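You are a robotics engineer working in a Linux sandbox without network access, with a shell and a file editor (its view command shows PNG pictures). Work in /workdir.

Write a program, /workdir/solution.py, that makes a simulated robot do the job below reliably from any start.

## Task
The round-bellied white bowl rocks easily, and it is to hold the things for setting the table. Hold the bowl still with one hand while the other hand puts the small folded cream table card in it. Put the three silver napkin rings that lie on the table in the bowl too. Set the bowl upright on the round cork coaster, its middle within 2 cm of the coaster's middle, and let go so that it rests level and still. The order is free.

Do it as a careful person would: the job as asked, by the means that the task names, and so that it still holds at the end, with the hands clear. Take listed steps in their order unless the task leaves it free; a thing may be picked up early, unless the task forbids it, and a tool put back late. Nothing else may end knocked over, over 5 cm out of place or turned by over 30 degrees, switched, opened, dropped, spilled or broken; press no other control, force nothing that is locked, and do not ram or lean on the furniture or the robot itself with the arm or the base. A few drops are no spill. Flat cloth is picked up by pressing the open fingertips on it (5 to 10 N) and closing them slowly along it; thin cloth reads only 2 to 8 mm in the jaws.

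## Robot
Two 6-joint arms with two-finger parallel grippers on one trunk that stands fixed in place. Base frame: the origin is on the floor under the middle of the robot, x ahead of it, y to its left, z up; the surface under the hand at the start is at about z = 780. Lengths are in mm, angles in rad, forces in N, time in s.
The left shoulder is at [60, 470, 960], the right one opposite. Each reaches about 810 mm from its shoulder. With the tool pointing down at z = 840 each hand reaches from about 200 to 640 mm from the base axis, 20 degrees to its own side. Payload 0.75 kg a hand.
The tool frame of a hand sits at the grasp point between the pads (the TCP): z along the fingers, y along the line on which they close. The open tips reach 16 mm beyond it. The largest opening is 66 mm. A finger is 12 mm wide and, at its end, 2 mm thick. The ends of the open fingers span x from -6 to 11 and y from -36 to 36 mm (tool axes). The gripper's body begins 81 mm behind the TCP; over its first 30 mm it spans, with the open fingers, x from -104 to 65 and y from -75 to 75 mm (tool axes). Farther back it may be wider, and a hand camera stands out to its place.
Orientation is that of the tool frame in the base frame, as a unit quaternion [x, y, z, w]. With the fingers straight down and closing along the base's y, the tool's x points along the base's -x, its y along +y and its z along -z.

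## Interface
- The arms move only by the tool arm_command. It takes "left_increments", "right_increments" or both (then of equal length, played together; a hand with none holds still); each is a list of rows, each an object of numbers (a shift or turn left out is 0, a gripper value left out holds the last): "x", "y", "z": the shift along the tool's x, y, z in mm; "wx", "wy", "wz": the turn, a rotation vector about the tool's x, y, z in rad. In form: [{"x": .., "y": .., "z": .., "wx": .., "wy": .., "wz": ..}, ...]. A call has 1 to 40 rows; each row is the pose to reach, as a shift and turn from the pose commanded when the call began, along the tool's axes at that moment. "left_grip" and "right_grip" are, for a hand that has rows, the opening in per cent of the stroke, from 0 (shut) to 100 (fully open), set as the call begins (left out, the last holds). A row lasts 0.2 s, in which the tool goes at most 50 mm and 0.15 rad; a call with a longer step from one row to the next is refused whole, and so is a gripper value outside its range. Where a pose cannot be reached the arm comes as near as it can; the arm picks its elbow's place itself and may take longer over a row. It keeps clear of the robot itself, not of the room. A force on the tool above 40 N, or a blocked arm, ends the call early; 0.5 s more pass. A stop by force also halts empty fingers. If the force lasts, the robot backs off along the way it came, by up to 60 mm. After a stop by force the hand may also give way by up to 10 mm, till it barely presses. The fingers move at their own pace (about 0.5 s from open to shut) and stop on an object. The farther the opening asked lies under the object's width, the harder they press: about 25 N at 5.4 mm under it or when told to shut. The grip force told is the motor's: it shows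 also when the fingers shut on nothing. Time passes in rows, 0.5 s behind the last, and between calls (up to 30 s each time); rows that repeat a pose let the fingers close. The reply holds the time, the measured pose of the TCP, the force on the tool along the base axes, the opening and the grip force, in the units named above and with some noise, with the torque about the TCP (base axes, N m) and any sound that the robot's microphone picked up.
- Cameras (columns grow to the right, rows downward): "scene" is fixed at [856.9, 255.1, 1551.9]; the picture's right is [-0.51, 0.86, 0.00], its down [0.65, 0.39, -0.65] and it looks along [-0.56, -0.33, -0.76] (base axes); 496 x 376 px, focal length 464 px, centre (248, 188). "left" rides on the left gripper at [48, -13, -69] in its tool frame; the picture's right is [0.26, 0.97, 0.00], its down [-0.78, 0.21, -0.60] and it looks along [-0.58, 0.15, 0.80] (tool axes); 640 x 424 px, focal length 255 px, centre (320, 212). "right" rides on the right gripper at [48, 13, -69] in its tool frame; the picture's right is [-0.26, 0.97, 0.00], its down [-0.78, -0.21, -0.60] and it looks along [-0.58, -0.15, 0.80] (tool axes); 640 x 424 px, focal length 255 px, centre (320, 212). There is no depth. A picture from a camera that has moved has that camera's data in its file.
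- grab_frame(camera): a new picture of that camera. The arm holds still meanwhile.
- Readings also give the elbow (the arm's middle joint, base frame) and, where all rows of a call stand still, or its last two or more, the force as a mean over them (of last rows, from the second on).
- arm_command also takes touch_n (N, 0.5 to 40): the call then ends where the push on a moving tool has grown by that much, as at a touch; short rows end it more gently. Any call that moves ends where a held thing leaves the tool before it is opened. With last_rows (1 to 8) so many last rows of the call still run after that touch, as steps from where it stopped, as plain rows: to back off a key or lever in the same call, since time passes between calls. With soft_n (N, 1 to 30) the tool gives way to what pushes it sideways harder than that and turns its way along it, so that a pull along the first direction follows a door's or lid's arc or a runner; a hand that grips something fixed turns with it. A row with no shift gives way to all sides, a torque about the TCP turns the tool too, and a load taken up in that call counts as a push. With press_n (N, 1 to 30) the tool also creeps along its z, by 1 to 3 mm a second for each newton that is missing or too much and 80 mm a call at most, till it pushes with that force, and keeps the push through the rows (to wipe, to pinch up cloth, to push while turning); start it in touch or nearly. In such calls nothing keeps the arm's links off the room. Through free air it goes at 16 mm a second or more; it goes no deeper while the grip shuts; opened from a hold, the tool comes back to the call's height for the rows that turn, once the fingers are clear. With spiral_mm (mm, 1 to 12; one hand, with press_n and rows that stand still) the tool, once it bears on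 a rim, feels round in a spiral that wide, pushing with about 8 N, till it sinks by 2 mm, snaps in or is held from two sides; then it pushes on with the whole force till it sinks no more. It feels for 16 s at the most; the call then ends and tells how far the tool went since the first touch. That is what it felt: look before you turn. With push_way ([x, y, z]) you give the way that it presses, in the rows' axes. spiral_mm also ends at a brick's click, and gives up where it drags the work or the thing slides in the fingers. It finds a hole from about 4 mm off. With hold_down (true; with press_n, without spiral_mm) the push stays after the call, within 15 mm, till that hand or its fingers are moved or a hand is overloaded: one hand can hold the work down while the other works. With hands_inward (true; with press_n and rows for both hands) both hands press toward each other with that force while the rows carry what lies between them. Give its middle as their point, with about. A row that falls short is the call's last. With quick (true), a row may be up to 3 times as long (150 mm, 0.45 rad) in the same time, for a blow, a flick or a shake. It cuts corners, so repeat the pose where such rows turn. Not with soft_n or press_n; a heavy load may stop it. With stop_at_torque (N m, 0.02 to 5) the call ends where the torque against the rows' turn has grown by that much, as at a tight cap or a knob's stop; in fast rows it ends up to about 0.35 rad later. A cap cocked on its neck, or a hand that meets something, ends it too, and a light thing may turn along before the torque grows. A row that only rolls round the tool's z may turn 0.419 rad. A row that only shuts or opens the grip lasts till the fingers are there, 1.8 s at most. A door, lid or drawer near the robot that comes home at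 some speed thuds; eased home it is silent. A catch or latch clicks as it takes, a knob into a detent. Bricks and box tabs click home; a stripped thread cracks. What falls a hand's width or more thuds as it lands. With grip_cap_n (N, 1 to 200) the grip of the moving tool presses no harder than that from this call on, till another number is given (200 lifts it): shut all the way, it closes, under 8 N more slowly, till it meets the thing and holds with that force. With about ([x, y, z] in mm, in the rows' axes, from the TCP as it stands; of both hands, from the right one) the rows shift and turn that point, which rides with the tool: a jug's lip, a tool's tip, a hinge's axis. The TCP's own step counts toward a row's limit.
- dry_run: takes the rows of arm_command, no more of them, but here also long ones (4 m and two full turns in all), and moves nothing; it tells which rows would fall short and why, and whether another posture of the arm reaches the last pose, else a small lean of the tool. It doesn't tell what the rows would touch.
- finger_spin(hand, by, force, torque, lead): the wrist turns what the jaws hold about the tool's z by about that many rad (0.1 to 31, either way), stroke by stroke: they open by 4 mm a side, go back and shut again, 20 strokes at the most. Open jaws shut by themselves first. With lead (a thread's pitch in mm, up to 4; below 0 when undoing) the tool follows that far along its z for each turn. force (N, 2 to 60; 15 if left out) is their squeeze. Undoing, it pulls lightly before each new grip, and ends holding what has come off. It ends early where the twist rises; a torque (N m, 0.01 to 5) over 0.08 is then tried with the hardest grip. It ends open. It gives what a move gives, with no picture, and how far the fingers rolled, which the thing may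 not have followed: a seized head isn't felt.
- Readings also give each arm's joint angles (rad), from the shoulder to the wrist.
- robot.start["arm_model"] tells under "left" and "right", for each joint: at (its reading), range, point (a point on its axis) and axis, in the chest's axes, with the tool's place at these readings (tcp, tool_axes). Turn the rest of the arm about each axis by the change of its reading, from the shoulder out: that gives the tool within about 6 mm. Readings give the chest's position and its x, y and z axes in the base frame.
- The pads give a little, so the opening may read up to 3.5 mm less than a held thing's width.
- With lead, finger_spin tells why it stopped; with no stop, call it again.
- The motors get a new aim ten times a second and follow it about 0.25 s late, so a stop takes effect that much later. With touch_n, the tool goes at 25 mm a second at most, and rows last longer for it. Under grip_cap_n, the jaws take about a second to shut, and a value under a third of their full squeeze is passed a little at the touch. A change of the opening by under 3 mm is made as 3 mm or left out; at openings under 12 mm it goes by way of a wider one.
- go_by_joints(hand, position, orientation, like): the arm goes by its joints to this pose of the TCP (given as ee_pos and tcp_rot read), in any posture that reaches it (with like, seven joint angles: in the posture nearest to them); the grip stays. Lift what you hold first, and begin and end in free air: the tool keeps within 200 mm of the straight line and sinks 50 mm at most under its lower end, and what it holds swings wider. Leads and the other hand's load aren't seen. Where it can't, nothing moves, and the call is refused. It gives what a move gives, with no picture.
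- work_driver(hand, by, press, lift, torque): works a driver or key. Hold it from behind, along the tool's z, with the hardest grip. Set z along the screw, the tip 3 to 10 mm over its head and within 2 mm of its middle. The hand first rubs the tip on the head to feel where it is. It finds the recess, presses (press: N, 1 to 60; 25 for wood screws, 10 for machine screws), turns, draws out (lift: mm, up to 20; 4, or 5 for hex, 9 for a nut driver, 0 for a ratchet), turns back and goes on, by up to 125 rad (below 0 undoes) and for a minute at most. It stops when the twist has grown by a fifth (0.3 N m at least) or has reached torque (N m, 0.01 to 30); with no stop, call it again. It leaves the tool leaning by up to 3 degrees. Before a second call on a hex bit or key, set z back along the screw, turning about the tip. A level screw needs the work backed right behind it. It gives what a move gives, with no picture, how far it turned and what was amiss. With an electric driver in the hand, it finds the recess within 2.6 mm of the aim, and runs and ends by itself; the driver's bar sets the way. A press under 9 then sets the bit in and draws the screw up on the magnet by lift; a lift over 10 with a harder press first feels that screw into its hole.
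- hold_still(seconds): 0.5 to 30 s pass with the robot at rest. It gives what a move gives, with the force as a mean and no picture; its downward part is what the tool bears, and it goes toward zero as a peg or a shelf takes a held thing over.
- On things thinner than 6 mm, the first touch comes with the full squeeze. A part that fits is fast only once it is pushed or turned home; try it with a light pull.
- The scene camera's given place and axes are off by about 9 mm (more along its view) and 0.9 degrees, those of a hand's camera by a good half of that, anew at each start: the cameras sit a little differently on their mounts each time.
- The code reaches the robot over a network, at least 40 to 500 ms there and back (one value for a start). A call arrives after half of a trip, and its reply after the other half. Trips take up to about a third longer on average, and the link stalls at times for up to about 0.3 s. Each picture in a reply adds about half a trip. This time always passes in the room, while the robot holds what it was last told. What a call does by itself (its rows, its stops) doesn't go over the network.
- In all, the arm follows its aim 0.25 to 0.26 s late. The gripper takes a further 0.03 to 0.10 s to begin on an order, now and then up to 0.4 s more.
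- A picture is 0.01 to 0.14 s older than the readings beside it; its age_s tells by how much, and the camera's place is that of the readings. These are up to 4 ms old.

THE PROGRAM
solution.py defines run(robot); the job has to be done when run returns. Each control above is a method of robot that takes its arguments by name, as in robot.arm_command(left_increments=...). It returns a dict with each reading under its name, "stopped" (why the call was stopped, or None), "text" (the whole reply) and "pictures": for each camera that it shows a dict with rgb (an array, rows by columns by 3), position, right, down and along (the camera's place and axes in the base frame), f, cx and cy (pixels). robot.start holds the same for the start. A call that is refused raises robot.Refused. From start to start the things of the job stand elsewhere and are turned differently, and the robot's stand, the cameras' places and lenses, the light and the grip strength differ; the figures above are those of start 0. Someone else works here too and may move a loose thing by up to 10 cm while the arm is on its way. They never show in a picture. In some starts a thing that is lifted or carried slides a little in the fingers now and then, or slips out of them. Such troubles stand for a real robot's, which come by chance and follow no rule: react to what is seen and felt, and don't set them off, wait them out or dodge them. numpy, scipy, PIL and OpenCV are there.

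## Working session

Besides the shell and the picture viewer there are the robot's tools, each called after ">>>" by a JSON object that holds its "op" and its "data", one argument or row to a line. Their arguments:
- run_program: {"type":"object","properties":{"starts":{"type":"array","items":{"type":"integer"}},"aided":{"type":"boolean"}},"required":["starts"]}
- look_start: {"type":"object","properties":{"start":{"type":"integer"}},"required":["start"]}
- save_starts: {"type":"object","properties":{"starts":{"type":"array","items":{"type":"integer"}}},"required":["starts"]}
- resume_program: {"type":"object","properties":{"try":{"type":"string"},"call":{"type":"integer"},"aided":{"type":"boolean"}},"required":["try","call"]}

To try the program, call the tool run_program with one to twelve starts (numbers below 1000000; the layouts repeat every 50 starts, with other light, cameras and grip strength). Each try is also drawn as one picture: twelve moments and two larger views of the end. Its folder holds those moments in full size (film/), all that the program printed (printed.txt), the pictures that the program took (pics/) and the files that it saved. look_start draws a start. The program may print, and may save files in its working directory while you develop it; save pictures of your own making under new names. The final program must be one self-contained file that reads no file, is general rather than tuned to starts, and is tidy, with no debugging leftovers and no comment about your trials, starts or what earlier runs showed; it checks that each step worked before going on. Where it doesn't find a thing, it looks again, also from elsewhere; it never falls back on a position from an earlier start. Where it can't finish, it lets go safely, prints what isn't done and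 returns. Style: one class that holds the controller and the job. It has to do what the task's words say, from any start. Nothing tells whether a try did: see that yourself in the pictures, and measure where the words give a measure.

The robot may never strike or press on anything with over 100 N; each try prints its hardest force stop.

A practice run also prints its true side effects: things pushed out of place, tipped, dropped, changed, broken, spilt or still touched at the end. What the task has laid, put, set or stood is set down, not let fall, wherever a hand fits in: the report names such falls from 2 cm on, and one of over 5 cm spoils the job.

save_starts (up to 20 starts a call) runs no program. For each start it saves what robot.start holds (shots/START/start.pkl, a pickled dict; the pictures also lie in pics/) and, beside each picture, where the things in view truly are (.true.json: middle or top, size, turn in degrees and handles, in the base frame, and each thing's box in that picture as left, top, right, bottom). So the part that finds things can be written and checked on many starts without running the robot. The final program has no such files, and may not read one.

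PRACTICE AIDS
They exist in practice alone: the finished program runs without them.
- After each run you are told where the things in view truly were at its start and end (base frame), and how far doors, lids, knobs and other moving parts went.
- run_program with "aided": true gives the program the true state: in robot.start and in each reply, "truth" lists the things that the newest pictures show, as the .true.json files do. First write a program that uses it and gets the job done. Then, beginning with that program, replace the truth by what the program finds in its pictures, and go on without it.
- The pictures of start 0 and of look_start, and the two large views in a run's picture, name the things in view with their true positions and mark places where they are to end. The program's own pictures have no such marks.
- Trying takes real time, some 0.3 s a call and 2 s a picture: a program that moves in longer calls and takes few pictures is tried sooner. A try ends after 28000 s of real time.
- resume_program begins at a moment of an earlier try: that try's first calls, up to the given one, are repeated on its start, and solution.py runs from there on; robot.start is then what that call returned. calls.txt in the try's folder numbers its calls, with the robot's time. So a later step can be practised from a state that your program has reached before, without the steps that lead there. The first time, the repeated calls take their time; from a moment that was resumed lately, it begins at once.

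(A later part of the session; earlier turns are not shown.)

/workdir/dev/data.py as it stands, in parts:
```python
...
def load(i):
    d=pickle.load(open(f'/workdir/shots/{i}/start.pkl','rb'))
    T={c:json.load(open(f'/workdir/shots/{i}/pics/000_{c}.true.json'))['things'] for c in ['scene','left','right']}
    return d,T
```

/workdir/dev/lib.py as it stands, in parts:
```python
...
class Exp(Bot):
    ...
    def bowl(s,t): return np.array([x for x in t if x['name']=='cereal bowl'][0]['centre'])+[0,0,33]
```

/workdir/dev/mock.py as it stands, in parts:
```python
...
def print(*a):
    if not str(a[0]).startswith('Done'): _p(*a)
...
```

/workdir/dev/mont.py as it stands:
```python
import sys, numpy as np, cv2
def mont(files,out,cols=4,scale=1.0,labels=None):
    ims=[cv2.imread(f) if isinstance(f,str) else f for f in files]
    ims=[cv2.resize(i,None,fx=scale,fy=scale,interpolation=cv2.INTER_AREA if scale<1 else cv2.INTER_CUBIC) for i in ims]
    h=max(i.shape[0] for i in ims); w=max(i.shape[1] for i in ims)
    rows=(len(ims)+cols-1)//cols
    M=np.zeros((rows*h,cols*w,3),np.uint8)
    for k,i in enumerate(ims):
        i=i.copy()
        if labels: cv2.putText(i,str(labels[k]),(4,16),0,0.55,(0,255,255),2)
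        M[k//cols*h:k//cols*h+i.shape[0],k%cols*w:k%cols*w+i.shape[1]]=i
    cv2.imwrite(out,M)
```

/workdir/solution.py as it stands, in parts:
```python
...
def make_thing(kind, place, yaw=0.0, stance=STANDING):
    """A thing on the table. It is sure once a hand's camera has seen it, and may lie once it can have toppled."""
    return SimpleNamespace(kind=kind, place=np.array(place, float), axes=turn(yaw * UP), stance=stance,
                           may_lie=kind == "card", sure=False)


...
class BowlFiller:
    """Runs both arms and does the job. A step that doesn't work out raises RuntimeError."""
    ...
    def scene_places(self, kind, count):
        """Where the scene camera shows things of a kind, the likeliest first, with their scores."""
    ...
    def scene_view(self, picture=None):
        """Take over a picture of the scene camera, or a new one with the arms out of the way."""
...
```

>>> {"op": "run_program", "data": {
  "starts": [253,258,263,265,279,283,287,224,228,230,236,238]
}}

```text
start 253: the program ran to its end; ended at 209 s after 127 calls; force stops 0; side effects: none; picture: runs/066_start253/film.png
truly, at the start (base frame, mm): cereal bowl middle [486.0, -186.0, 814.0], turned -152.0 degrees; table card middle [459.0, 96.0, 808.0], turned -175.0 degrees; bowl top [486.0, -186.0, 788.0], turned -152.0 degrees; napkin ring middle [468.0, -9.0, 794.0], turned -174.0 degrees; napkin ring middle [414.0, 189.0, 794.0], turned -52.0 degrees; napkin ring middle [556.0, 191.0, 794.0], turned -167.0 degrees; coaster top [481.0, -371.0, 786.0], turned 84.0 degrees; coaster middle [481.0, -371.0, 783.0], turned 84.0 degrees
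truly, at the end (base frame, mm): cereal bowl middle [481.0, -370.0, 820.0], turned -158.0 degrees; table card middle [470.0, -373.0, 844.0], turned 101.0 degrees; bowl top [481.0, -370.0, 794.0], turned -158.0 degrees; napkin ring middle [509.0, -393.0, 830.0], turned -74.0 degrees; napkin ring middle [470.0, -374.0, 808.0], turned -6.0 degrees; napkin ring middle [506.0, -345.0, 826.0], turned 108.0 degrees; coaster top [481.0, -371.0, 786.0], turned 84.0 degrees; coaster middle [481.0, -371.0, 783.0], turned 84.0 degrees; medium white pumpkin middle [645.0, 365.0, 833.0], turned -172.0 degrees
truly, parts that move: lighter gas slider slides from 0 (shut) to 12 (open) mm: 0 at the start, 0 to 0 on the way, 0 at the end
Done: the filled bowl stands on the coaster.

start 258: the program ran to its end; ended at 290 s after 154 calls; force stops 0; side effects: none; picture: runs/066_start258/film.png
truly, at the start (base frame, mm): cereal bowl middle [468.0, -156.0, 814.0], turned 0.0 degrees; table card middle [394.0, 46.0, 808.0], turned -13.0 degrees; bowl top [468.0, -156.0, 788.0], turned 0.0 degrees; napkin ring middle [505.0, -24.0, 794.0], turned -78.0 degrees; napkin ring middle [366.0, 216.0, 794.0], turned -55.0 degrees; napkin ring middle [604.0, 131.0, 794.0], turned 147.0 degrees; coaster top [373.0, -335.0, 786.0], turned 55.0 degrees; coaster middle [373.0, -335.0, 783.0], turned 55.0 degrees
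truly, at the end (base frame, mm): cereal bowl middle [374.0, -334.0, 820.0], turned -5.0 degrees; table card middle [361.0, -340.0, 846.0], turned -66.0 degrees; bowl top [374.0, -334.0, 794.0], turned -5.0 degrees; napkin ring middle [362.0, -336.0, 808.0], turned -101.0 degrees; napkin ring middle [405.0, -351.0, 826.0], turned -41.0 degrees; napkin ring middle [390.0, -303.0, 830.0], turned 43.0 degrees; coaster top [373.0, -335.0, 786.0], turned 55.0 degrees; coaster middle [373.0, -335.0, 783.0], turned 55.0 degrees
Done: the filled bowl stands on the coaster.

start 263: the program ran to its end; ended at 244 s after 153 calls; force stops 0; side effects: none; picture: runs/066_start263/film.png
truly, at the start (base frame, mm): cereal bowl middle [460.0, -106.0, 814.0], turned 32.0 degrees; table card middle [259.0, 84.0, 808.0], turned 79.0 degrees; bowl top [460.0, -106.0, 788.0], turned 32.0 degrees; napkin ring middle [340.0, 47.0, 794.0], turned 112.0 degrees; napkin ring middle [387.0, 157.0, 794.0], turned -59.0 degrees; napkin ring middle [486.0, 156.0, 794.0], turned -101.0 degrees; coaster top [440.0, -339.0, 786.0], turned 51.0 degrees; coaster middle [440.0, -339.0, 783.0], turned 51.0 degrees; thin coverless book middle [743.0, -139.0, 865.0], turned 0.0 degrees; glue-stained coverless book middle [741.0, -110.0, 860.0], turned 0.0 degrees; tall coverless book middle [743.0, -78.0, 864.0], turned 0.0 degrees
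truly, at the end (base frame, mm): cereal bowl middle [440.0, -340.0, 820.0], turned 31.0 degrees; table card middle [431.0, -336.0, 849.0], turned 126.0 degrees; bowl top [440.0, -340.0, 794.0], turned 31.0 degrees; napkin ring middle [443.0, -313.0, 821.0], turned 60.0 degrees; napkin ring middle [428.0, -342.0, 808.0], turned 9.0 degrees; napkin ring middle [474.0, -354.0, 823.0], turned -91.0 degrees; coaster top [440.0, -339.0, 786.0], turned 51.0 degrees; coaster middle [440.0, -339.0, 783.0], turned 51.0 degrees
truly, parts that move: lighter gas slider slides from 0 (shut) to 12 (open) mm: 0 at the start, 0 to 0 on the way, 0 at the end; lighter trigger slides from 0 (shut) to 9 (open) mm: -0 at the start, -0 to -0 on the way, -0 at the end
Mishap: the card slipped out of the left hand.
Done: the filled bowl stands on the coaster.

start 265: the program ran to its end; ended at 384 s after 217 calls; force stops 0; side effects: none; picture: runs/066_start265/film.png
truly, at the start (base frame, mm): cereal bowl middle [460.0, -270.0, 814.0], turned -98.0 degrees; table card middle [286.0, 40.0, 808.0], turned -158.0 degrees; bowl top [460.0, -270.0, 788.0], turned -98.0 degrees; napkin ring middle [514.0, -113.0, 794.0], turned 106.0 degrees; napkin ring middle [271.0, 195.0, 794.0], turned 81.0 degrees; napkin ring middle [455.0, 131.0, 794.0], turned -42.0 degrees; coaster top [367.0, -443.0, 786.0], turned 68.0 degrees; coaster middle [367.0, -443.0, 783.0], turned 68.0 degrees; dark carved bookend middle [739.0, 74.0, 878.0], turned -180.0 degrees
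truly, at the end (base frame, mm): cereal bowl middle [372.0, -443.0, 820.0], turned -116.0 degrees; table card middle [359.0, -442.0, 846.0], turned -90.0 degrees; bowl top [372.0, -443.0, 794.0], turned -116.0 degrees; napkin ring middle [396.0, -467.0, 825.0], turned -173.0 degrees; napkin ring middle [386.0, -419.0, 821.0], turned 79.0 degrees; napkin ring middle [361.0, -439.0, 808.0], turned 5.0 degrees; coaster top [366.0, -442.0, 786.0], turned 67.0 degrees; coaster middle [366.0, -442.0, 783.0], turned 67.0 degrees; medium white pumpkin middle [645.0, 365.0, 833.0], turned -172.0 degrees; shed antler middle [591.0, 662.0, 861.0], turned 84.0 degrees
Mishap: the card slipped out of the left hand.
Mishap: the card is not where it was.
Mishap: the bowl slid in the right hand.
Done: the filled bowl stands on the coaster.

start 279: the program ran to its end; ended at 250 s after 154 calls; force stops 0; side effects: none; picture: runs/066_start279/film.png
truly, at the start (base frame, mm): cereal bowl middle [512.0, -164.0, 814.0], turned -40.0 degrees; table card middle [330.0, -54.0, 808.0], turned 76.0 degrees; bowl top [512.0, -164.0, 788.0], turned -40.0 degrees; napkin ring middle [432.0, 2.0, 794.0], turned -170.0 degrees; napkin ring middle [351.0, 144.0, 794.0], turned 14.0 degrees; napkin ring middle [448.0, 237.0, 794.0], turned -101.0 degrees; coaster top [384.0, -424.0, 786.0], turned -19.0 degrees; coaster middle [384.0, -424.0, 783.0], turned -19.0 degrees; dark carved bookend middle [739.0, 74.0, 878.0], turned -180.0 degrees
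truly, at the end (base frame, mm): cereal bowl middle [387.0, -424.0, 820.0], turned -29.0 degrees; table card middle [376.0, -428.0, 845.0], turned 105.0 degrees; bowl top [387.0, -424.0, 794.0], turned -29.0 degrees; napkin ring middle [376.0, -420.0, 808.0], turned 156.0 degrees; napkin ring middle [401.0, -400.0, 822.0], turned -70.0 degrees; napkin ring middle [413.0, -447.0, 825.0], turned -115.0 degrees; coaster top [384.0, -424.0, 786.0], turned -19.0 degrees; coaster middle [384.0, -424.0, 783.0], turned -19.0 degrees
Done: the filled bowl stands on the coaster.

start 283: the program ran to its end; ended at 264 s after 160 calls; force stops 0; side effects: none; picture: runs/066_start283/film.png
truly, at the start (base frame, mm): cereal bowl middle [543.0, -222.0, 814.0], turned -22.0 degrees; table card middle [324.0, 7.0, 808.0], turned 115.0 degrees; bowl top [543.0, -222.0, 788.0], turned -22.0 degrees; napkin ring middle [473.0, -32.0, 794.0], turned 19.0 degrees; napkin ring middle [405.0, 191.0, 794.0], turned 177.0 degrees; napkin ring middle [498.0, 164.0, 794.0], turned 12.0 degrees; coaster top [383.0, -444.0, 786.0], turned 16.0 degrees; coaster middle [383.0, -444.0, 783.0], turned 16.0 degrees
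truly, at the end (base frame, mm): cereal bowl middle [389.0, -441.0, 820.0], turned 10.0 degrees; table card middle [376.0, -443.0, 846.0], turned 97.0 degrees; bowl top [389.0, -441.0, 794.0], turned 10.0 degrees; napkin ring middle [377.0, -440.0, 808.0], turned -23.0 degrees; napkin ring middle [414.0, -416.0, 829.0], turned 142.0 degrees; napkin ring middle [412.0, -467.0, 828.0], turned 0.0 degrees; coaster top [383.0, -444.0, 786.0], turned 16.0 degrees; coaster middle [383.0, -444.0, 783.0], turned 16.0 degrees
Mishap: the card is not where it was.
Done: the filled bowl stands on the coaster.

start 287: the program ran to its end; ended at 304 s after 151 calls; force stops 0; side effects: none; picture: runs/066_start287/film.png
truly, at the start (base frame, mm): cereal bowl middle [465.0, -95.0, 814.0], turned 132.0 degrees; table card middle [256.0, 14.0, 808.0], turned -95.0 degrees; bowl top [465.0, -95.0, 788.0], turned 132.0 degrees; napkin ring middle [550.0, 133.0, 794.0], turned 177.0 degrees; napkin ring middle [364.0, 54.0, 794.0], turned 30.0 degrees; napkin ring middle [452.0, 168.0, 794.0], turned -69.0 degrees; coaster top [524.0, -342.0, 786.0], turned -25.0 degrees; coaster middle [524.0, -342.0, 783.0], turned -25.0 degrees; dark carved bookend middle [739.0, 124.0, 878.0], turned -180.0 degrees
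truly, at the end (base frame, mm): cereal bowl middle [527.0, -342.0, 820.0], turned 91.0 degrees; table card middle [516.0, -339.0, 844.0], turned -110.0 degrees; bowl top [527.0, -342.0, 794.0], turned 91.0 degrees; napkin ring middle [561.0, -331.0, 830.0], turned 67.0 degrees; napkin ring middle [539.0, -375.0, 827.0], turned 44.0 degrees; napkin ring middle [517.0, -336.0, 808.0], turned -43.0 degrees; coaster top [524.0, -342.0, 786.0], turned -25.0 degrees; coaster middle [524.0, -342.0, 783.0], turned -25.0 degrees
truly, parts that move: lighter gas slider slides from 0 (shut) to 12 (open) mm: 0 at the start, 0 to 0 on the way, 0 at the end; lighter trigger slides from 0 (shut) to 9 (open) mm: -0 at the start, -0 to -0 on the way, -0 at the end
Done: the filled bowl stands on the coaster.

start 224: the program ran to its end; ended at 326 s after 178 calls; force stops 0; side effects: none; picture: runs/066_start224/film.png
truly, at the start (base frame, mm): cereal bowl middle [498.0, -142.0, 814.0], turned 54.0 degrees; table card middle [377.0, 36.0, 808.0], turned 85.0 degrees; bowl top [498.0, -142.0, 788.0], turned 54.0 degrees; napkin ring middle [623.0, 50.0, 794.0], turned -3.0 degrees; napkin ring middle [517.0, 107.0, 794.0], turned -71.0 degrees; napkin ring middle [426.0, 201.0, 794.0], turned 48.0 degrees; coaster top [458.0, -456.0, 786.0], turned 155.0 degrees; coaster middle [458.0, -456.0, 783.0], turned 155.0 degrees
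truly, at the end (base frame, mm): cereal bowl middle [458.0, -453.0, 820.0], turned 36.0 degrees; table card middle [445.0, -449.0, 845.0], turned 78.0 degrees; bowl top [458.0, -453.0, 794.0], turned 36.0 degrees; napkin ring middle [481.0, -425.0, 828.0], turned -107.0 degrees; napkin ring middle [470.0, -471.0, 820.0], turned -121.0 degrees; napkin ring middle [446.0, -454.0, 808.0], turned 109.0 degrees; coaster top [458.0, -456.0, 786.0], turned 155.0 degrees; coaster middle [458.0, -456.0, 783.0], turned 155.0 degrees; medium white pumpkin middle [695.0, 365.0, 833.0], turned -172.0 degrees
truly, parts that move: lighter gas slider slides from 0 (shut) to 12 (open) mm: 0 at the start, 0 to 0 on the way, 0 at the end
Mishap: the card slipped out of the left hand.
Mishap: the card slipped out of the left hand.
Done: the filled bowl stands on the coaster.

start 228: the program crashed; ended at 23 s after 13 calls; force stops 0; side effects: none; picture: runs/066_start228/film.png
truly, at the start (base frame, mm): cereal bowl middle [535.0, -47.0, 814.0], turned -33.0 degrees; table card middle [393.0, 214.0, 808.0], turned 132.0 degrees; bowl top [535.0, -47.0, 788.0], turned -33.0 degrees; napkin ring middle [622.0, 113.0, 794.0], turned 86.0 degrees; napkin ring middle [302.0, 298.0, 794.0], turned 84.0 degrees; napkin ring middle [626.0, 232.0, 794.0], turned 79.0 degrees; coaster top [525.0, -283.0, 786.0], turned 17.0 degrees; coaster middle [525.0, -283.0, 783.0], turned 17.0 degrees; medium white pumpkin middle [695.0, 465.0, 833.0], turned -172.0 degrees
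truly, at the end (base frame, mm): cereal bowl middle [535.0, -47.0, 814.0], turned -33.0 degrees; table card middle [393.0, 214.0, 808.0], turned 132.0 degrees; bowl top [535.0, -47.0, 788.0], turned -33.0 degrees; napkin ring middle [622.0, 113.0, 794.0], turned 86.0 degrees; napkin ring middle [302.0, 298.0, 794.0], turned 84.0 degrees; napkin ring middle [626.0, 232.0, 794.0], turned 79.0 degrees; coaster top [525.0, -283.0, 786.0], turned 17.0 degrees; lighter gas slider middle [639.0, -621.0, 802.0], slid to 0.0 (shut 0.0, open 12.0); green candle lighter middle [725.0, -627.0, 790.0], turned 0.0 degrees; lighter trigger middle [691.0, -632.0, 789.0], slid to -0.0 (shut 0.0, open 9.0); brass candle snuffer middle [696.0, -705.0, 798.0], turned 0.0 degrees; coaster middle [525.0, -283.0, 783.0], turned 17.0 degrees; red paper leaf middle [785.0, -840.0, 780.0], its own corners [[692.0, -860.0, 780.0], [844.0, -875.0, 780.0], [832.0, -796.0, 780.0], [728.0, -807.0, 780.0]], 100% lying open; brown carved bookend middle [796.0, -223.0, 878.0], turned 0.0 degrees; white candle dish middle [975.0, -675.0, 790.0], turned 0.0 degrees; tealight middle [915.0, -800.0, 788.0], turned 0.0 degrees
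truly, parts that move: lighter trigger slides from 0 (shut) to 9 (open) mm: -0 at the start, -0 to -0 on the way, -0 at the end; lighter gas slider slides from 0 (shut) to 12 (open) mm: 0 at the start, 0 to 0 on the way, 0 at the end
"solution.py", line 1322, in run
    self.attempt(*[self.free_hands] * bool(self.setbacks), self.next_step)
    ~~~~~~~~~~~~^^^^^^^^^^^^^^^^^^^^^^^^^^^^^^^^^^^^^^^^^^^^^^^^^^^^^^^^^^
  File "solution.py", line 1299, in attempt
    step()
    ~~~~^^
  File "solution.py", line 1252, in next_step
    self.track_down(thing)
    ~~~~~~~~~~~~~~~^^^^^^^
  File "solution.py", line 1244, in track_down
    if not self.find(thing):
           ~~~~~~~~~^^^^^^^
  File "solution.py", line 872, in find
    if self.look_round(thing, last) or self.look_round(thing, last, 70 * DEG):
       ~~~~~~~~~~~~~~~^^^^^^^^^^^^^
  File "solution.py", line 846, in look_round
    view, fits = self.hand_view(hand), []
                 ~~~~~~~~~~~~~~^^^^^^
  File "solution.py", line 751, in hand_view
    view.table = table_colour(view)
                 ~~~~~~~~~~~~^^^^^^
  File "solution.py", line 311, in table_colour
    clear = wood & (top.unclipped >= np.percentile(top.unclipped[wood], 95))
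                                     ~~~~~~~~~~~~~^^^^^^^^^^^^^^^^^^^^^^^^^
    return _quantile_unchecked(
        a, q, axis, out, overwrite_input, method, keepdims, weights)
    return _ureduce(a,
                    func=_quantile_ureduce_func,
    ...<5 lines>...
                    overwrite_input=overwrite_input,
                    method=method)
    r = func(a, **kwargs)
    result = _quantile(arr,
                       quantiles=q,
    ...<2 lines>...
                       out=out,
                       weights=wgt)
    slices_having_nans = np.isnan(arr[-1, ...])
                                  ~~~^^^^^^^^^
IndexError: index -1 is out of bounds for axis 0 with size 0

start 230: the program ran to its end; ended at 228 s after 143 calls; force stops 0; side effects: none; picture: runs/066_start230/film.png
truly, at the start (base frame, mm): cereal bowl middle [485.0, -50.0, 814.0], turned -90.0 degrees; table card middle [421.0, 211.0, 808.0], turned 110.0 degrees; bowl top [485.0, -50.0, 788.0], turned -90.0 degrees; napkin ring middle [583.0, 171.0, 794.0], turned 126.0 degrees; napkin ring middle [312.0, 254.0, 794.0], turned 143.0 degrees; napkin ring middle [551.0, 333.0, 794.0], turned -130.0 degrees; coaster top [352.0, -360.0, 786.0], turned 164.0 degrees; coaster middle [352.0, -360.0, 783.0], turned 164.0 degrees
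truly, at the end (base frame, mm): cereal bowl middle [352.0, -360.0, 820.0], turned -78.0 degrees; table card middle [343.0, -358.0, 847.0], turned 117.0 degrees; bowl top [352.0, -360.0, 794.0], turned -78.0 degrees; napkin ring middle [383.0, -375.0, 827.0], turned 41.0 degrees; napkin ring middle [340.0, -363.0, 808.0], turned 178.0 degrees; napkin ring middle [368.0, -327.0, 828.0], turned 129.0 degrees; coaster top [352.0, -360.0, 786.0], turned 164.0 degrees; coaster middle [352.0, -360.0, 783.0], turned 164.0 degrees
truly, parts that move: lighter gas slider slides from 0 (shut) to 12 (open) mm: 0 at the start, 0 to 0 on the way, 0 at the end
Mishap: the ring is not where it was.
Done: the filled bowl stands on the coaster.

start 236: the program ran to its end; ended at 263 s after 158 calls; force stops 0; side effects: none; picture: runs/066_start236/film.png
truly, at the start (base frame, mm): cereal bowl middle [443.0, -244.0, 814.0], turned 28.0 degrees; table card middle [286.0, 5.0, 808.0], turned -37.0 degrees; bowl top [443.0, -244.0, 788.0], turned 28.0 degrees; napkin ring middle [446.0, 115.0, 794.0], turned 42.0 degrees; napkin ring middle [383.0, 209.0, 794.0], turned -107.0 degrees; napkin ring middle [519.0, 90.0, 794.0], turned 81.0 degrees; coaster top [456.0, -482.0, 786.0], turned -87.0 degrees; coaster middle [456.0, -482.0, 783.0], turned -87.0 degrees; dark carved bookend middle [739.0, 74.0, 878.0], turned -180.0 degrees; short tan coverless book middle [742.0, -66.0, 853.0], turned 0.0 degrees
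truly, at the end (base frame, mm): cereal bowl middle [457.0, -481.0, 820.0], turned 0.0 degrees; table card middle [449.0, -476.0, 847.0], turned -90.0 degrees; bowl top [457.0, -481.0, 794.0], turned 0.0 degrees; napkin ring middle [446.0, -475.0, 808.0], turned 74.0 degrees; napkin ring middle [476.0, -510.0, 825.0], turned -154.0 degrees; napkin ring middle [476.0, -463.0, 821.0], turned -33.0 degrees; coaster top [456.0, -482.0, 786.0], turned -87.0 degrees; coaster middle [456.0, -482.0, 783.0], turned -87.0 degrees; medium white pumpkin middle [645.0, 365.0, 833.0], turned -172.0 degrees
Mishap: the card is not where it was.
Done: the filled bowl stands on the coaster.

start 238: the program ran to its end; ended at 215 s after 127 calls; force stops 0; side effects: none; picture: runs/066_start238/film.png
truly, at the start (base frame, mm): cereal bowl middle [327.0, -96.0, 814.0], turned -49.0 degrees; table card middle [325.0, 138.0, 808.0], turned 79.0 degrees; bowl top [327.0, -96.0, 788.0], turned -49.0 degrees; napkin ring middle [522.0, 11.0, 794.0], turned -27.0 degrees; napkin ring middle [274.0, 229.0, 794.0], turned 16.0 degrees; napkin ring middle [556.0, 139.0, 794.0], turned -171.0 degrees; coaster top [268.0, -283.0, 786.0], turned 95.0 degrees; coaster middle [268.0, -283.0, 783.0], turned 95.0 degrees
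truly, at the end (base frame, mm): cereal bowl middle [264.0, -277.0, 820.0], turned -110.0 degrees; table card middle [252.0, -277.0, 844.0], turned 87.0 degrees; bowl top [264.0, -277.0, 794.0], turned -110.0 degrees; napkin ring middle [284.0, -306.0, 827.0], turned 5.0 degrees; napkin ring middle [252.0, -274.0, 808.0], turned 62.0 degrees; napkin ring middle [293.0, -257.0, 829.0], turned 94.0 degrees; coaster top [268.0, -282.0, 786.0], turned 95.0 degrees; coaster middle [268.0, -282.0, 783.0], turned 95.0 degrees; green candle lighter middle [675.0, -627.0, 790.0], turned 0.0 degrees
truly, parts that move: lighter gas slider slides from 0 (shut) to 12 (open) mm: 0 at the start, 0 to 0 on the way, 0 at the end
Done: the filled bowl stands on the coaster.
```

```bash
cd /workdir; python - <<'P'
import sys,cv2,json,numpy as np,glob
sys.path.insert(0,'dev'); sys.path.insert(0,'.')
from mont import mont
import solution as S
fs=sorted(glob.glob('runs/066_start228/pics/*.png')); print([f.split('/')[-1] for f in fs])
def pic(f):
    j=json.load(open(f[:-4]+'.json')); j['rgb']=cv2.imread(f)[:,:,::-1]; return j
p=pic('runs/066_start228/pics/000_scene.png'); print([k for k in p])
J=S.BowlFiller.__new__(S.BowlFiller)
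try:
    J.scene_view(p); J.bowl=S.make_thing('bowl',J.scene_places('bowl',1)[0][0])
    print(J.bowl.place,[(q[:2].tolist(),round(float(s),2)) for q,s in J.scene_places('ring',6)])
except Exception as e: print(repr(e))
print(pic(fs[-1])['position'],pic(fs[-1])['along'])
mont([cv2.resize(cv2.imread('runs/066_start228/pics/000_scene.png'),(560,424)),cv2.resize(cv2.imread(fs[-1]),(560,424))],'dev/m.png',2,.9,['scene',fs[-1][-14:]])
P
```

```text
['000_left.png', '000_right.png', '000_scene.png', '001_left.png', '002_right.png', '006_right.png', '008_right.png', '012_left.png', '016_right.png']
['position', 'right', 'down', 'along', 'f', 'cx', 'cy', 'age_s', 'rgb']
[525. -44. 780.] [([615.0, 230.0], 0.96), ([610.0, 115.0], 0.86), ([697.5, -542.5], 0.71), ([602.5, -547.5], 0.71), ([297.5, 292.5], 0.59), ([695.0, -580.0], 0.59)]
[560.9, -514.2, 1033.3] [0.7007, -0.2446, -0.6702]
```

View /workdir/dev/m.png

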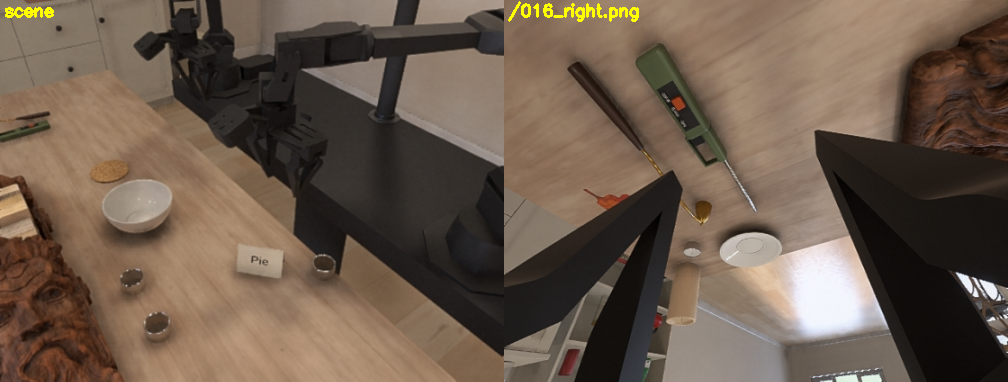

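```bash
cd /workdir && cat build.sh && wc -l sol/*.py && cat sol/c_vision.py
```

```text
#!/bin/bash
# build.sh [final | extra.py]
cd /workdir; cat sol/[a-d]_*.py > solution.py
if [ "$1" != final ]; then
python - >> solution.py <<'P'
import re
s=open('/workdir/sol/d_job.py').read()
names=[n for n in re.findall(r'    def (\w+)',s) if n in 'look_round find take lift let_go set_down put_aside clear_away bring_bowl put_ring put_card set_on_coaster free_hands track_down inspect nudge taken_by_bowl'.split()]
print(f'\nHOOKED = {names}\nMAIN = lambda j: j.run()')
P
cat dev/hook.py >> solution.py; [ -n "$1" ] && cat $1 >> solution.py
fi
python -c "import ast;ast.parse(open('/workdir/solution.py').read())"
  160 sol/a_head.py
  104 sol/b_shapes.py
  270 sol/c_vision.py
  800 sol/d_job.py
 1334 total


# ---------------------------------------------------------------- pictures

def make_view(picture):
    """A picture's camera with its channels: brightness, red over blue, green tinge and whether red is unclipped."""
    rgb = np.asarray(picture["rgb"], np.float32)
    red, green, blue = np.log(cv2.GaussianBlur(rgb, (0, 0), 0.7) + 10).transpose(2, 0, 1)
    tinge = cv2.GaussianBlur(green - 0.6 * red - 0.4 * blue, (0, 0), 1.0)
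    return SimpleNamespace(
        place=np.array(picture["position"], float),
        axes=np.array([picture["right"], picture["down"], picture["along"]], float).T,
        focal=picture["f"], centre=np.array([picture["cx"], picture["cy"]]),
        pixels=np.dstack([(red + green + blue) / 3, red - blue, tinge,
                          cv2.dilate(rgb[..., 0], np.ones((3, 3))) < 252]).astype(np.float32))


def project(view, points):
    """Pixel positions of points, and the pixels per mm there."""
    local = (points - view.place) @ view.axes
    scale = view.focal / np.maximum(local[..., 2:], 1.0)
    return local[..., :2] * scale + view.centre, scale


def sample(view, uv):
    """The channels at pixel positions; NaN outside the picture and where it is masked."""
    flat = np.clip(uv, -9, 9999).astype(np.float32).reshape(-1, uv.shape[-2], 2)
    parts = [cv2.remap(view.pixels, flat[i:i + 30000], None, cv2.INTER_LINEAR,
                       borderValue=(np.nan,) * 4) for i in range(0, len(flat), 30000)]
    values = np.concatenate(parts).reshape(uv.shape[:-1] + (4,))
    return SimpleNamespace(bright=values[..., 0], warm=values[..., 1], green=values[..., 2],
                           unclipped=values[..., 3])


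def mask(view, points, margin=2):
    """Blank out the convex hull of points."""
    cover = np.zeros(view.pixels.shape[:2], np.uint8)
    uv = np.clip(project(view, points)[0], -9999, 9999)
    cv2.fillConvexPoly(cover, cv2.convexHull(uv.astype(np.int32)), 1)
    view.pixels[cv2.dilate(cover, np.ones((2 * margin + 1,) * 2, np.uint8)) > 0] = np.nan


def table_colour(view):
    """The channels' usual values on the bare table."""
    top = sample(view, project(view, grid(np.arange(270, 600, 8), np.arange(-440, 440, 8), [TABLE]))[0])
    wood = top.warm > np.nanpercentile(top.warm, 70) - 0.15
    clear = wood & (top.unclipped >= np.percentile(top.unclipped[wood], 95))
    return SimpleNamespace(bright=np.median(top.bright[wood]), warm=np.median(top.warm[clear]),
                           green=np.median(top.green[clear]))


def trace(view, points, tangents):
    """An outline in the picture: pixel positions, outward normals and pixels per mm."""
    uv, scale = project(view, points)
    along = project(view, points + 0.5 * tangents)[0] - uv
    along /= np.linalg.norm(along, axis=-1, keepdims=True) + 1e-9
    return uv, along[..., ::-1] * [-1, 1], scale


# Each of these tells how well a pixel fits a thing's outline: 1 or more is a clear fit.

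def finger_edge(view, uv, out, scale):
    return (sample(view, uv - 1.2 * out).bright - sample(view, uv + 1.2 * out).bright) / 0.4


def ring_edge(view, uv, out, scale):
    """The ring's polished lip is a thin colourless line between reflections of the table."""
    step = np.maximum(2.0, 1.7 * scale) * out
    inner, a, b, c, outer = (sample(view, uv + k * step) for k in (-1, -0.3, 0, 0.3, 1))
    return (np.minimum(inner.warm, outer.warm) - (a.warm + 2 * b.warm + c.warm) / 4) / 0.08


def far_ring_edge(view, uv, out, scale):
    """From afar a ring is a dark hole with a lighter lip."""
    inner, lip, outer = (sample(view, uv + k * scale * out) for k in (-7, 0, 12))
    dark = (np.minimum(lip.bright, outer.bright + 0.15) - inner.bright) / 0.25
    grey = (np.minimum(inner.warm, outer.warm + 0.03) - lip.warm) / 0.08
    wood = (outer.green > view.table.green - 0.05) & (outer.bright > view.table.bright - 0.8)
    return (np.clip(dark, -1, 1) + np.clip(grey, -1, 1)) / 2 * wood


def bowl_edge(view, uv, out, scale):
    """The bowl's lip is white, and whiter than whatever lies behind it."""
    inner, outer = sample(view, uv - 1.5 * out), sample(view, uv + 1.5 * out)
    step = np.maximum(outer.warm - inner.warm, 0) + 0.5 * (inner.bright - outer.bright)
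    return step / 0.2 * (inner.bright > view.table.bright - 0.6) * (inner.warm < view.table.warm - 0.1)


def coaster_edge(view, uv, out, scale):
    """Cork is more orange than the table all the way in, and speckled."""
    step = np.maximum(1.5, 1.5 * scale) * out
    inner, outer = ([sample(view, uv + side * k * step) for k in (1, 2, 3)] for side in (-1, 1))
    rise = np.min([pixel.warm for pixel in inner], 0) - np.max([pixel.warm for pixel in outer], 0)
    rise = 0.5 * rise + 0.5 * (inner[0].warm - outer[0].warm)
    return rise / 0.13 * (inner[1].green > view.table.green - 0.05) * (inner[1].warm > view.table.warm + 0.08)


def card_edge(view, uv, out, scale):
    """The card is a shade greener than the table, and its edges are sharp."""
    inner, outer = sample(view, uv - 1.7 * out), sample(view, uv + 1.7 * out)
    behind = np.where(outer.unclipped > 0.5, outer.green, view.table.green)
    tinge = (inner.green - behind) / 0.04 * inner.unclipped
    sharp = (abs(inner.bright - outer.bright) + abs(inner.warm - outer.warm)) / 0.25
    return (0.7 * np.clip(tinge, 0, 2) + 0.5 * np.minimum(sharp, 1)) * like_paper(view, inner)


def like_paper(view, pixel):
    return ((pixel.green > view.table.green + 0.012) & (pixel.bright > view.table.bright - 0.8)
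            & (pixel.warm < view.table.warm + 0.15))


def paper_near(view, places):
    """Whether there is any card colour at a card's height over each place."""
    core = places[:, None] + np.outer((25, 35, 45), UP)
    return like_paper(view, sample(view, project(view, core)[0])).any(1)


def card_outline(view, place, corners, count=8):
    """The parts of the card's edges that have card on one side only in this view."""
    leaves = project(view, place + corners)[0].astype(np.float32)[LEAVES]

    def covered(pixel):
        return any(cv2.pointPolygonTest(leaf, tuple(pixel.tolist()), False) > 0 for leaf in leaves)

    points, tangents = [], []
    for a, b in (0, 1), (1, 2), (2, 3), (3, 0), (1, 4), (4, 5), (5, 0):
        along = (corners[b] - corners[a]) / np.linalg.norm(corners[b] - corners[a])
        line = corners[a] + np.linspace(0.1, 0.9, count)[:, None] * (corners[b] - corners[a])
        for point, pixel, out in zip(line, *trace(view, place + line, along)[:2]):
            side = covered(pixel - 2 * out) - covered(pixel + 2 * out)
            if side:
                points.append(point)
                tangents.append(side * along)
    return np.array(points).reshape(-1, 3), np.array(tangents).reshape(-1, 3)


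def rate(view, outline, edge, places):
    """How much of an outline shows at each of the places (0 to 1)."""
    points, tangents = outline
    fits = edge(view, *trace(view, places[:, None] + points, tangents))
    seen = np.isfinite(fits).sum(1)
    return np.clip(np.nan_to_num(fits), 0, 1).sum(1) / np.maximum(seen, 0.5 * len(points))


def peaks(places, scores, count, spacing):
    """Indices of the best places, no two of them nearer than spacing."""
    scores, best = scores.copy(), []
    while len(best) < count and scores.max(initial=0) > 0:
        best.append(scores.argmax())
        scores[apart(places, places[best[-1]]) < spacing] = 0
    return best


def refine(view, outline, edge, place, start, slack):
    """Shift and turn an outline from start onto the picture's edges; slack is its spread about place.

    Gives the new place, the turn, the share of the outline seen and the share of that which fits.
    """
    points, tangents = outline
    middle = points.mean(0)
    change, slack = np.r_[start - place, 0, 0, 0], np.asarray(slack, float)

    def placed(by, local=points):
        return place + middle + by[:3] + (local - middle) @ turn(by[3:]).T

    for reach in (8, 6, 4, 3, 2):
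        uv, out, scale = trace(view, placed(change), tangents @ turn(change[3:]).T)
        steps = np.arange(-reach, reach + 0.1, 0.5)
        fits = edge(view, uv[:, None] + steps[:, None] * out[:, None], out[:, None], scale[:, None])
        seen = np.isfinite(fits[:, len(steps) // 2])
        fits = np.nan_to_num(fits, nan=-1)
        best = fits.argmax(1)
        found = (fits.max(1) > 0.3) & (best > 0) & (best < len(steps) - 1)
        goals = uv + steps[best, None] * out
        for _ in range(3):
            now = project(view, placed(change))[0]
            errors = ((goals - now) * out).sum(1)
            slopes = np.stack([((project(view, placed(change + nudge))[0] - now) * out).sum(1) / nudge.sum()
                               for nudge in np.diag([0.1] * 3 + [0.001] * 3)], 1)
            weights = found / (1 + (errors / max(0.8, reach / 4)) ** 2) ** 2
            change += np.linalg.solve(slopes.T @ (slopes * weights[:, None]) + np.diag(slack ** -2),
                                      slopes.T @ (weights * errors) - change / slack ** 2)
    good = np.clip(fits.max(1), 0, 1) * (found & (abs(errors) < 1.2))
    return SimpleNamespace(place=placed(change, np.zeros(3)), turn=turn(change[3:]), seen=seen.mean(),
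                           quality=good.sum() / max(seen.sum(), 0.25 * len(seen)))


def outline_of(view, thing):
    """What to look for: a thing's outline about its place, and the test for its edge."""
    if thing.kind == "card":
        return card_outline(view, thing.place, card_corners(thing.stance) @ thing.axes.T), card_edge
    if thing.kind == "bowl":
        return circle(BOWL_RADIUS - 0.5, BOWL_HEIGHT - 1), bowl_edge
    if thing.kind == "coaster":
        points, tangents = circle(COASTER_RADIUS, 0, 48)
        points[points @ (view.place - thing.place) < 0, 2] = COASTER_HEIGHT
        return (points, tangents), coaster_edge
    points, tangents = circle(RING_RADIUS - 2, RING_HEIGHT, 48)
    return (points @ thing.axes.T, tangents @ thing.axes.T), ring_edge


def lying_ring_among(view, places):
    """A ring on its side mirrors the room, so it shows as a patch greyer than the wood all round it."""
    inner, outer = (sample(view, project(view, places[:, None] + RING_RADIUS * UP + offsets)[0]).warm
                    for offsets in (patch(0 * UP, 20, 4), circle(38, 0, 24)[0]))
    wood = np.minimum(np.percentile(np.nan_to_num(outer), 10, axis=1, keepdims=True), view.table.warm + 0.05)
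    scores = (inner < wood - 0.06).mean(1)
    best = (scores > scores.max() - 0.03) & (apart(places, places[scores.argmax()]) < RING_RADIUS)
    return SimpleNamespace(place=places[best].mean(0), axes=np.eye(3), seen=1.0, quality=scores.max())


def seek(view, thing, reach, spin=0.0, allowed=None):
    """The best fit for a thing within reach of its place and spin of its turn, or None."""
    scale = project(view, thing.place + 30 * UP)[1][0]
    heights = (-18, -9, 0, 9, 18) if thing.kind == "bowl" and reach > 20 else (-8, 0, 8)
    places = patch(thing.place, reach, np.clip(1.6 / scale, 1.2, 3.0), heights)
    if allowed is not None:
        places = places[allowed(places)]
    if thing.kind == "card" and reach > 50 and len(places):
        places = places[paper_near(view, places)]
    if not len(places):
        return None
    if thing.kind == "ring" and thing.stance == LYING:
        return lying_ring_among(view, places[places[:, 2] == thing.place[2]])
    turns = [turn(angle * UP) @ thing.axes for angle in np.linspace(-spin, spin, int(spin / (5 * DEG)) + 1)]
    scores = []
    for axes in turns:
        (points, tangents), edge = outline_of(view, moved(thing, axes=axes))
        scores.append(rate(view, (points[::2], tangents[::2]), edge, places))
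    scores, fits = np.array(scores), []
    tilt = 0.02 if thing.kind == "ring" or reach < 20 else 0.05
    slack = [reach / 3] * 2 + [min(reach / 3, 12), tilt, tilt, 0.1 if spin else 0.001]
    for i in peaks(places, scores.max(0), 4, 8):
        guess = moved(thing, places[i], turns[scores[:, i].argmax()])
        fit = refine(view, *outline_of(view, guess), thing.place, guess.place, slack)
        fit.axes = fit.turn @ guess.axes
        fits.append(fit)
    return max(fits, key=lambda fit: fit.quality * min(fit.seen + 0.3, 1), default=None)


def shows_ring(view, place):
    """Whether a ring's edges break up the smooth inside of the bowl at a place."""
    uv, scale = project(view, patch(place, 20, 2))
    edges = np.max([abs(sample(view, uv + 2 * scale * way).bright + sample(view, uv - 2 * scale * way).bright
                        - 2 * sample(view, uv).bright) for way in np.eye(2)], 0)
    return (edges > 0.15).sum() > 0.2 * max(np.isfinite(edges).sum(), 0.3 * len(edges))


def card_offset(view, bowl):
    """Where in the bowl's mouth it is cream rather than white or silver, from its middle; or None."""
    offsets = patch(0 * UP, BOWL_RADIUS - 7, 3)
    inside = sample(view, project(view, bowl.place + BOWL_HEIGHT * UP + offsets)[0])
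    cream = inside.green - view.table.green + 0.2 * (inside.warm - view.table.warm)
    enough = (cream > 0.012).sum() > 0.1 * max(np.isfinite(cream).sum(), 0.3 * len(cream))
    return offsets[cream > 0.012].mean(0) if enough else None


def shows_card(view, bowl):
    """Whether the card shows well inside the bowl."""
    offset = card_offset(view, bowl)
    return offset is not None and apart(offset, 0) < BOWL_RADIUS / 2


def coaster_under(view, bowl):
    """The coaster's place, from the part of its edge that shows under the bowl, or None."""
    mask(view, carried(frame_of(bowl), body(bowl)), 3)
    coaster = make_thing("coaster", on_table(bowl.place))
    places = patch(coaster.place, 50, 1.5)
    scores = rate(view, *outline_of(view, coaster), places)
    return places[scores.argmax()] if scores.max() > 0.22 else None
```

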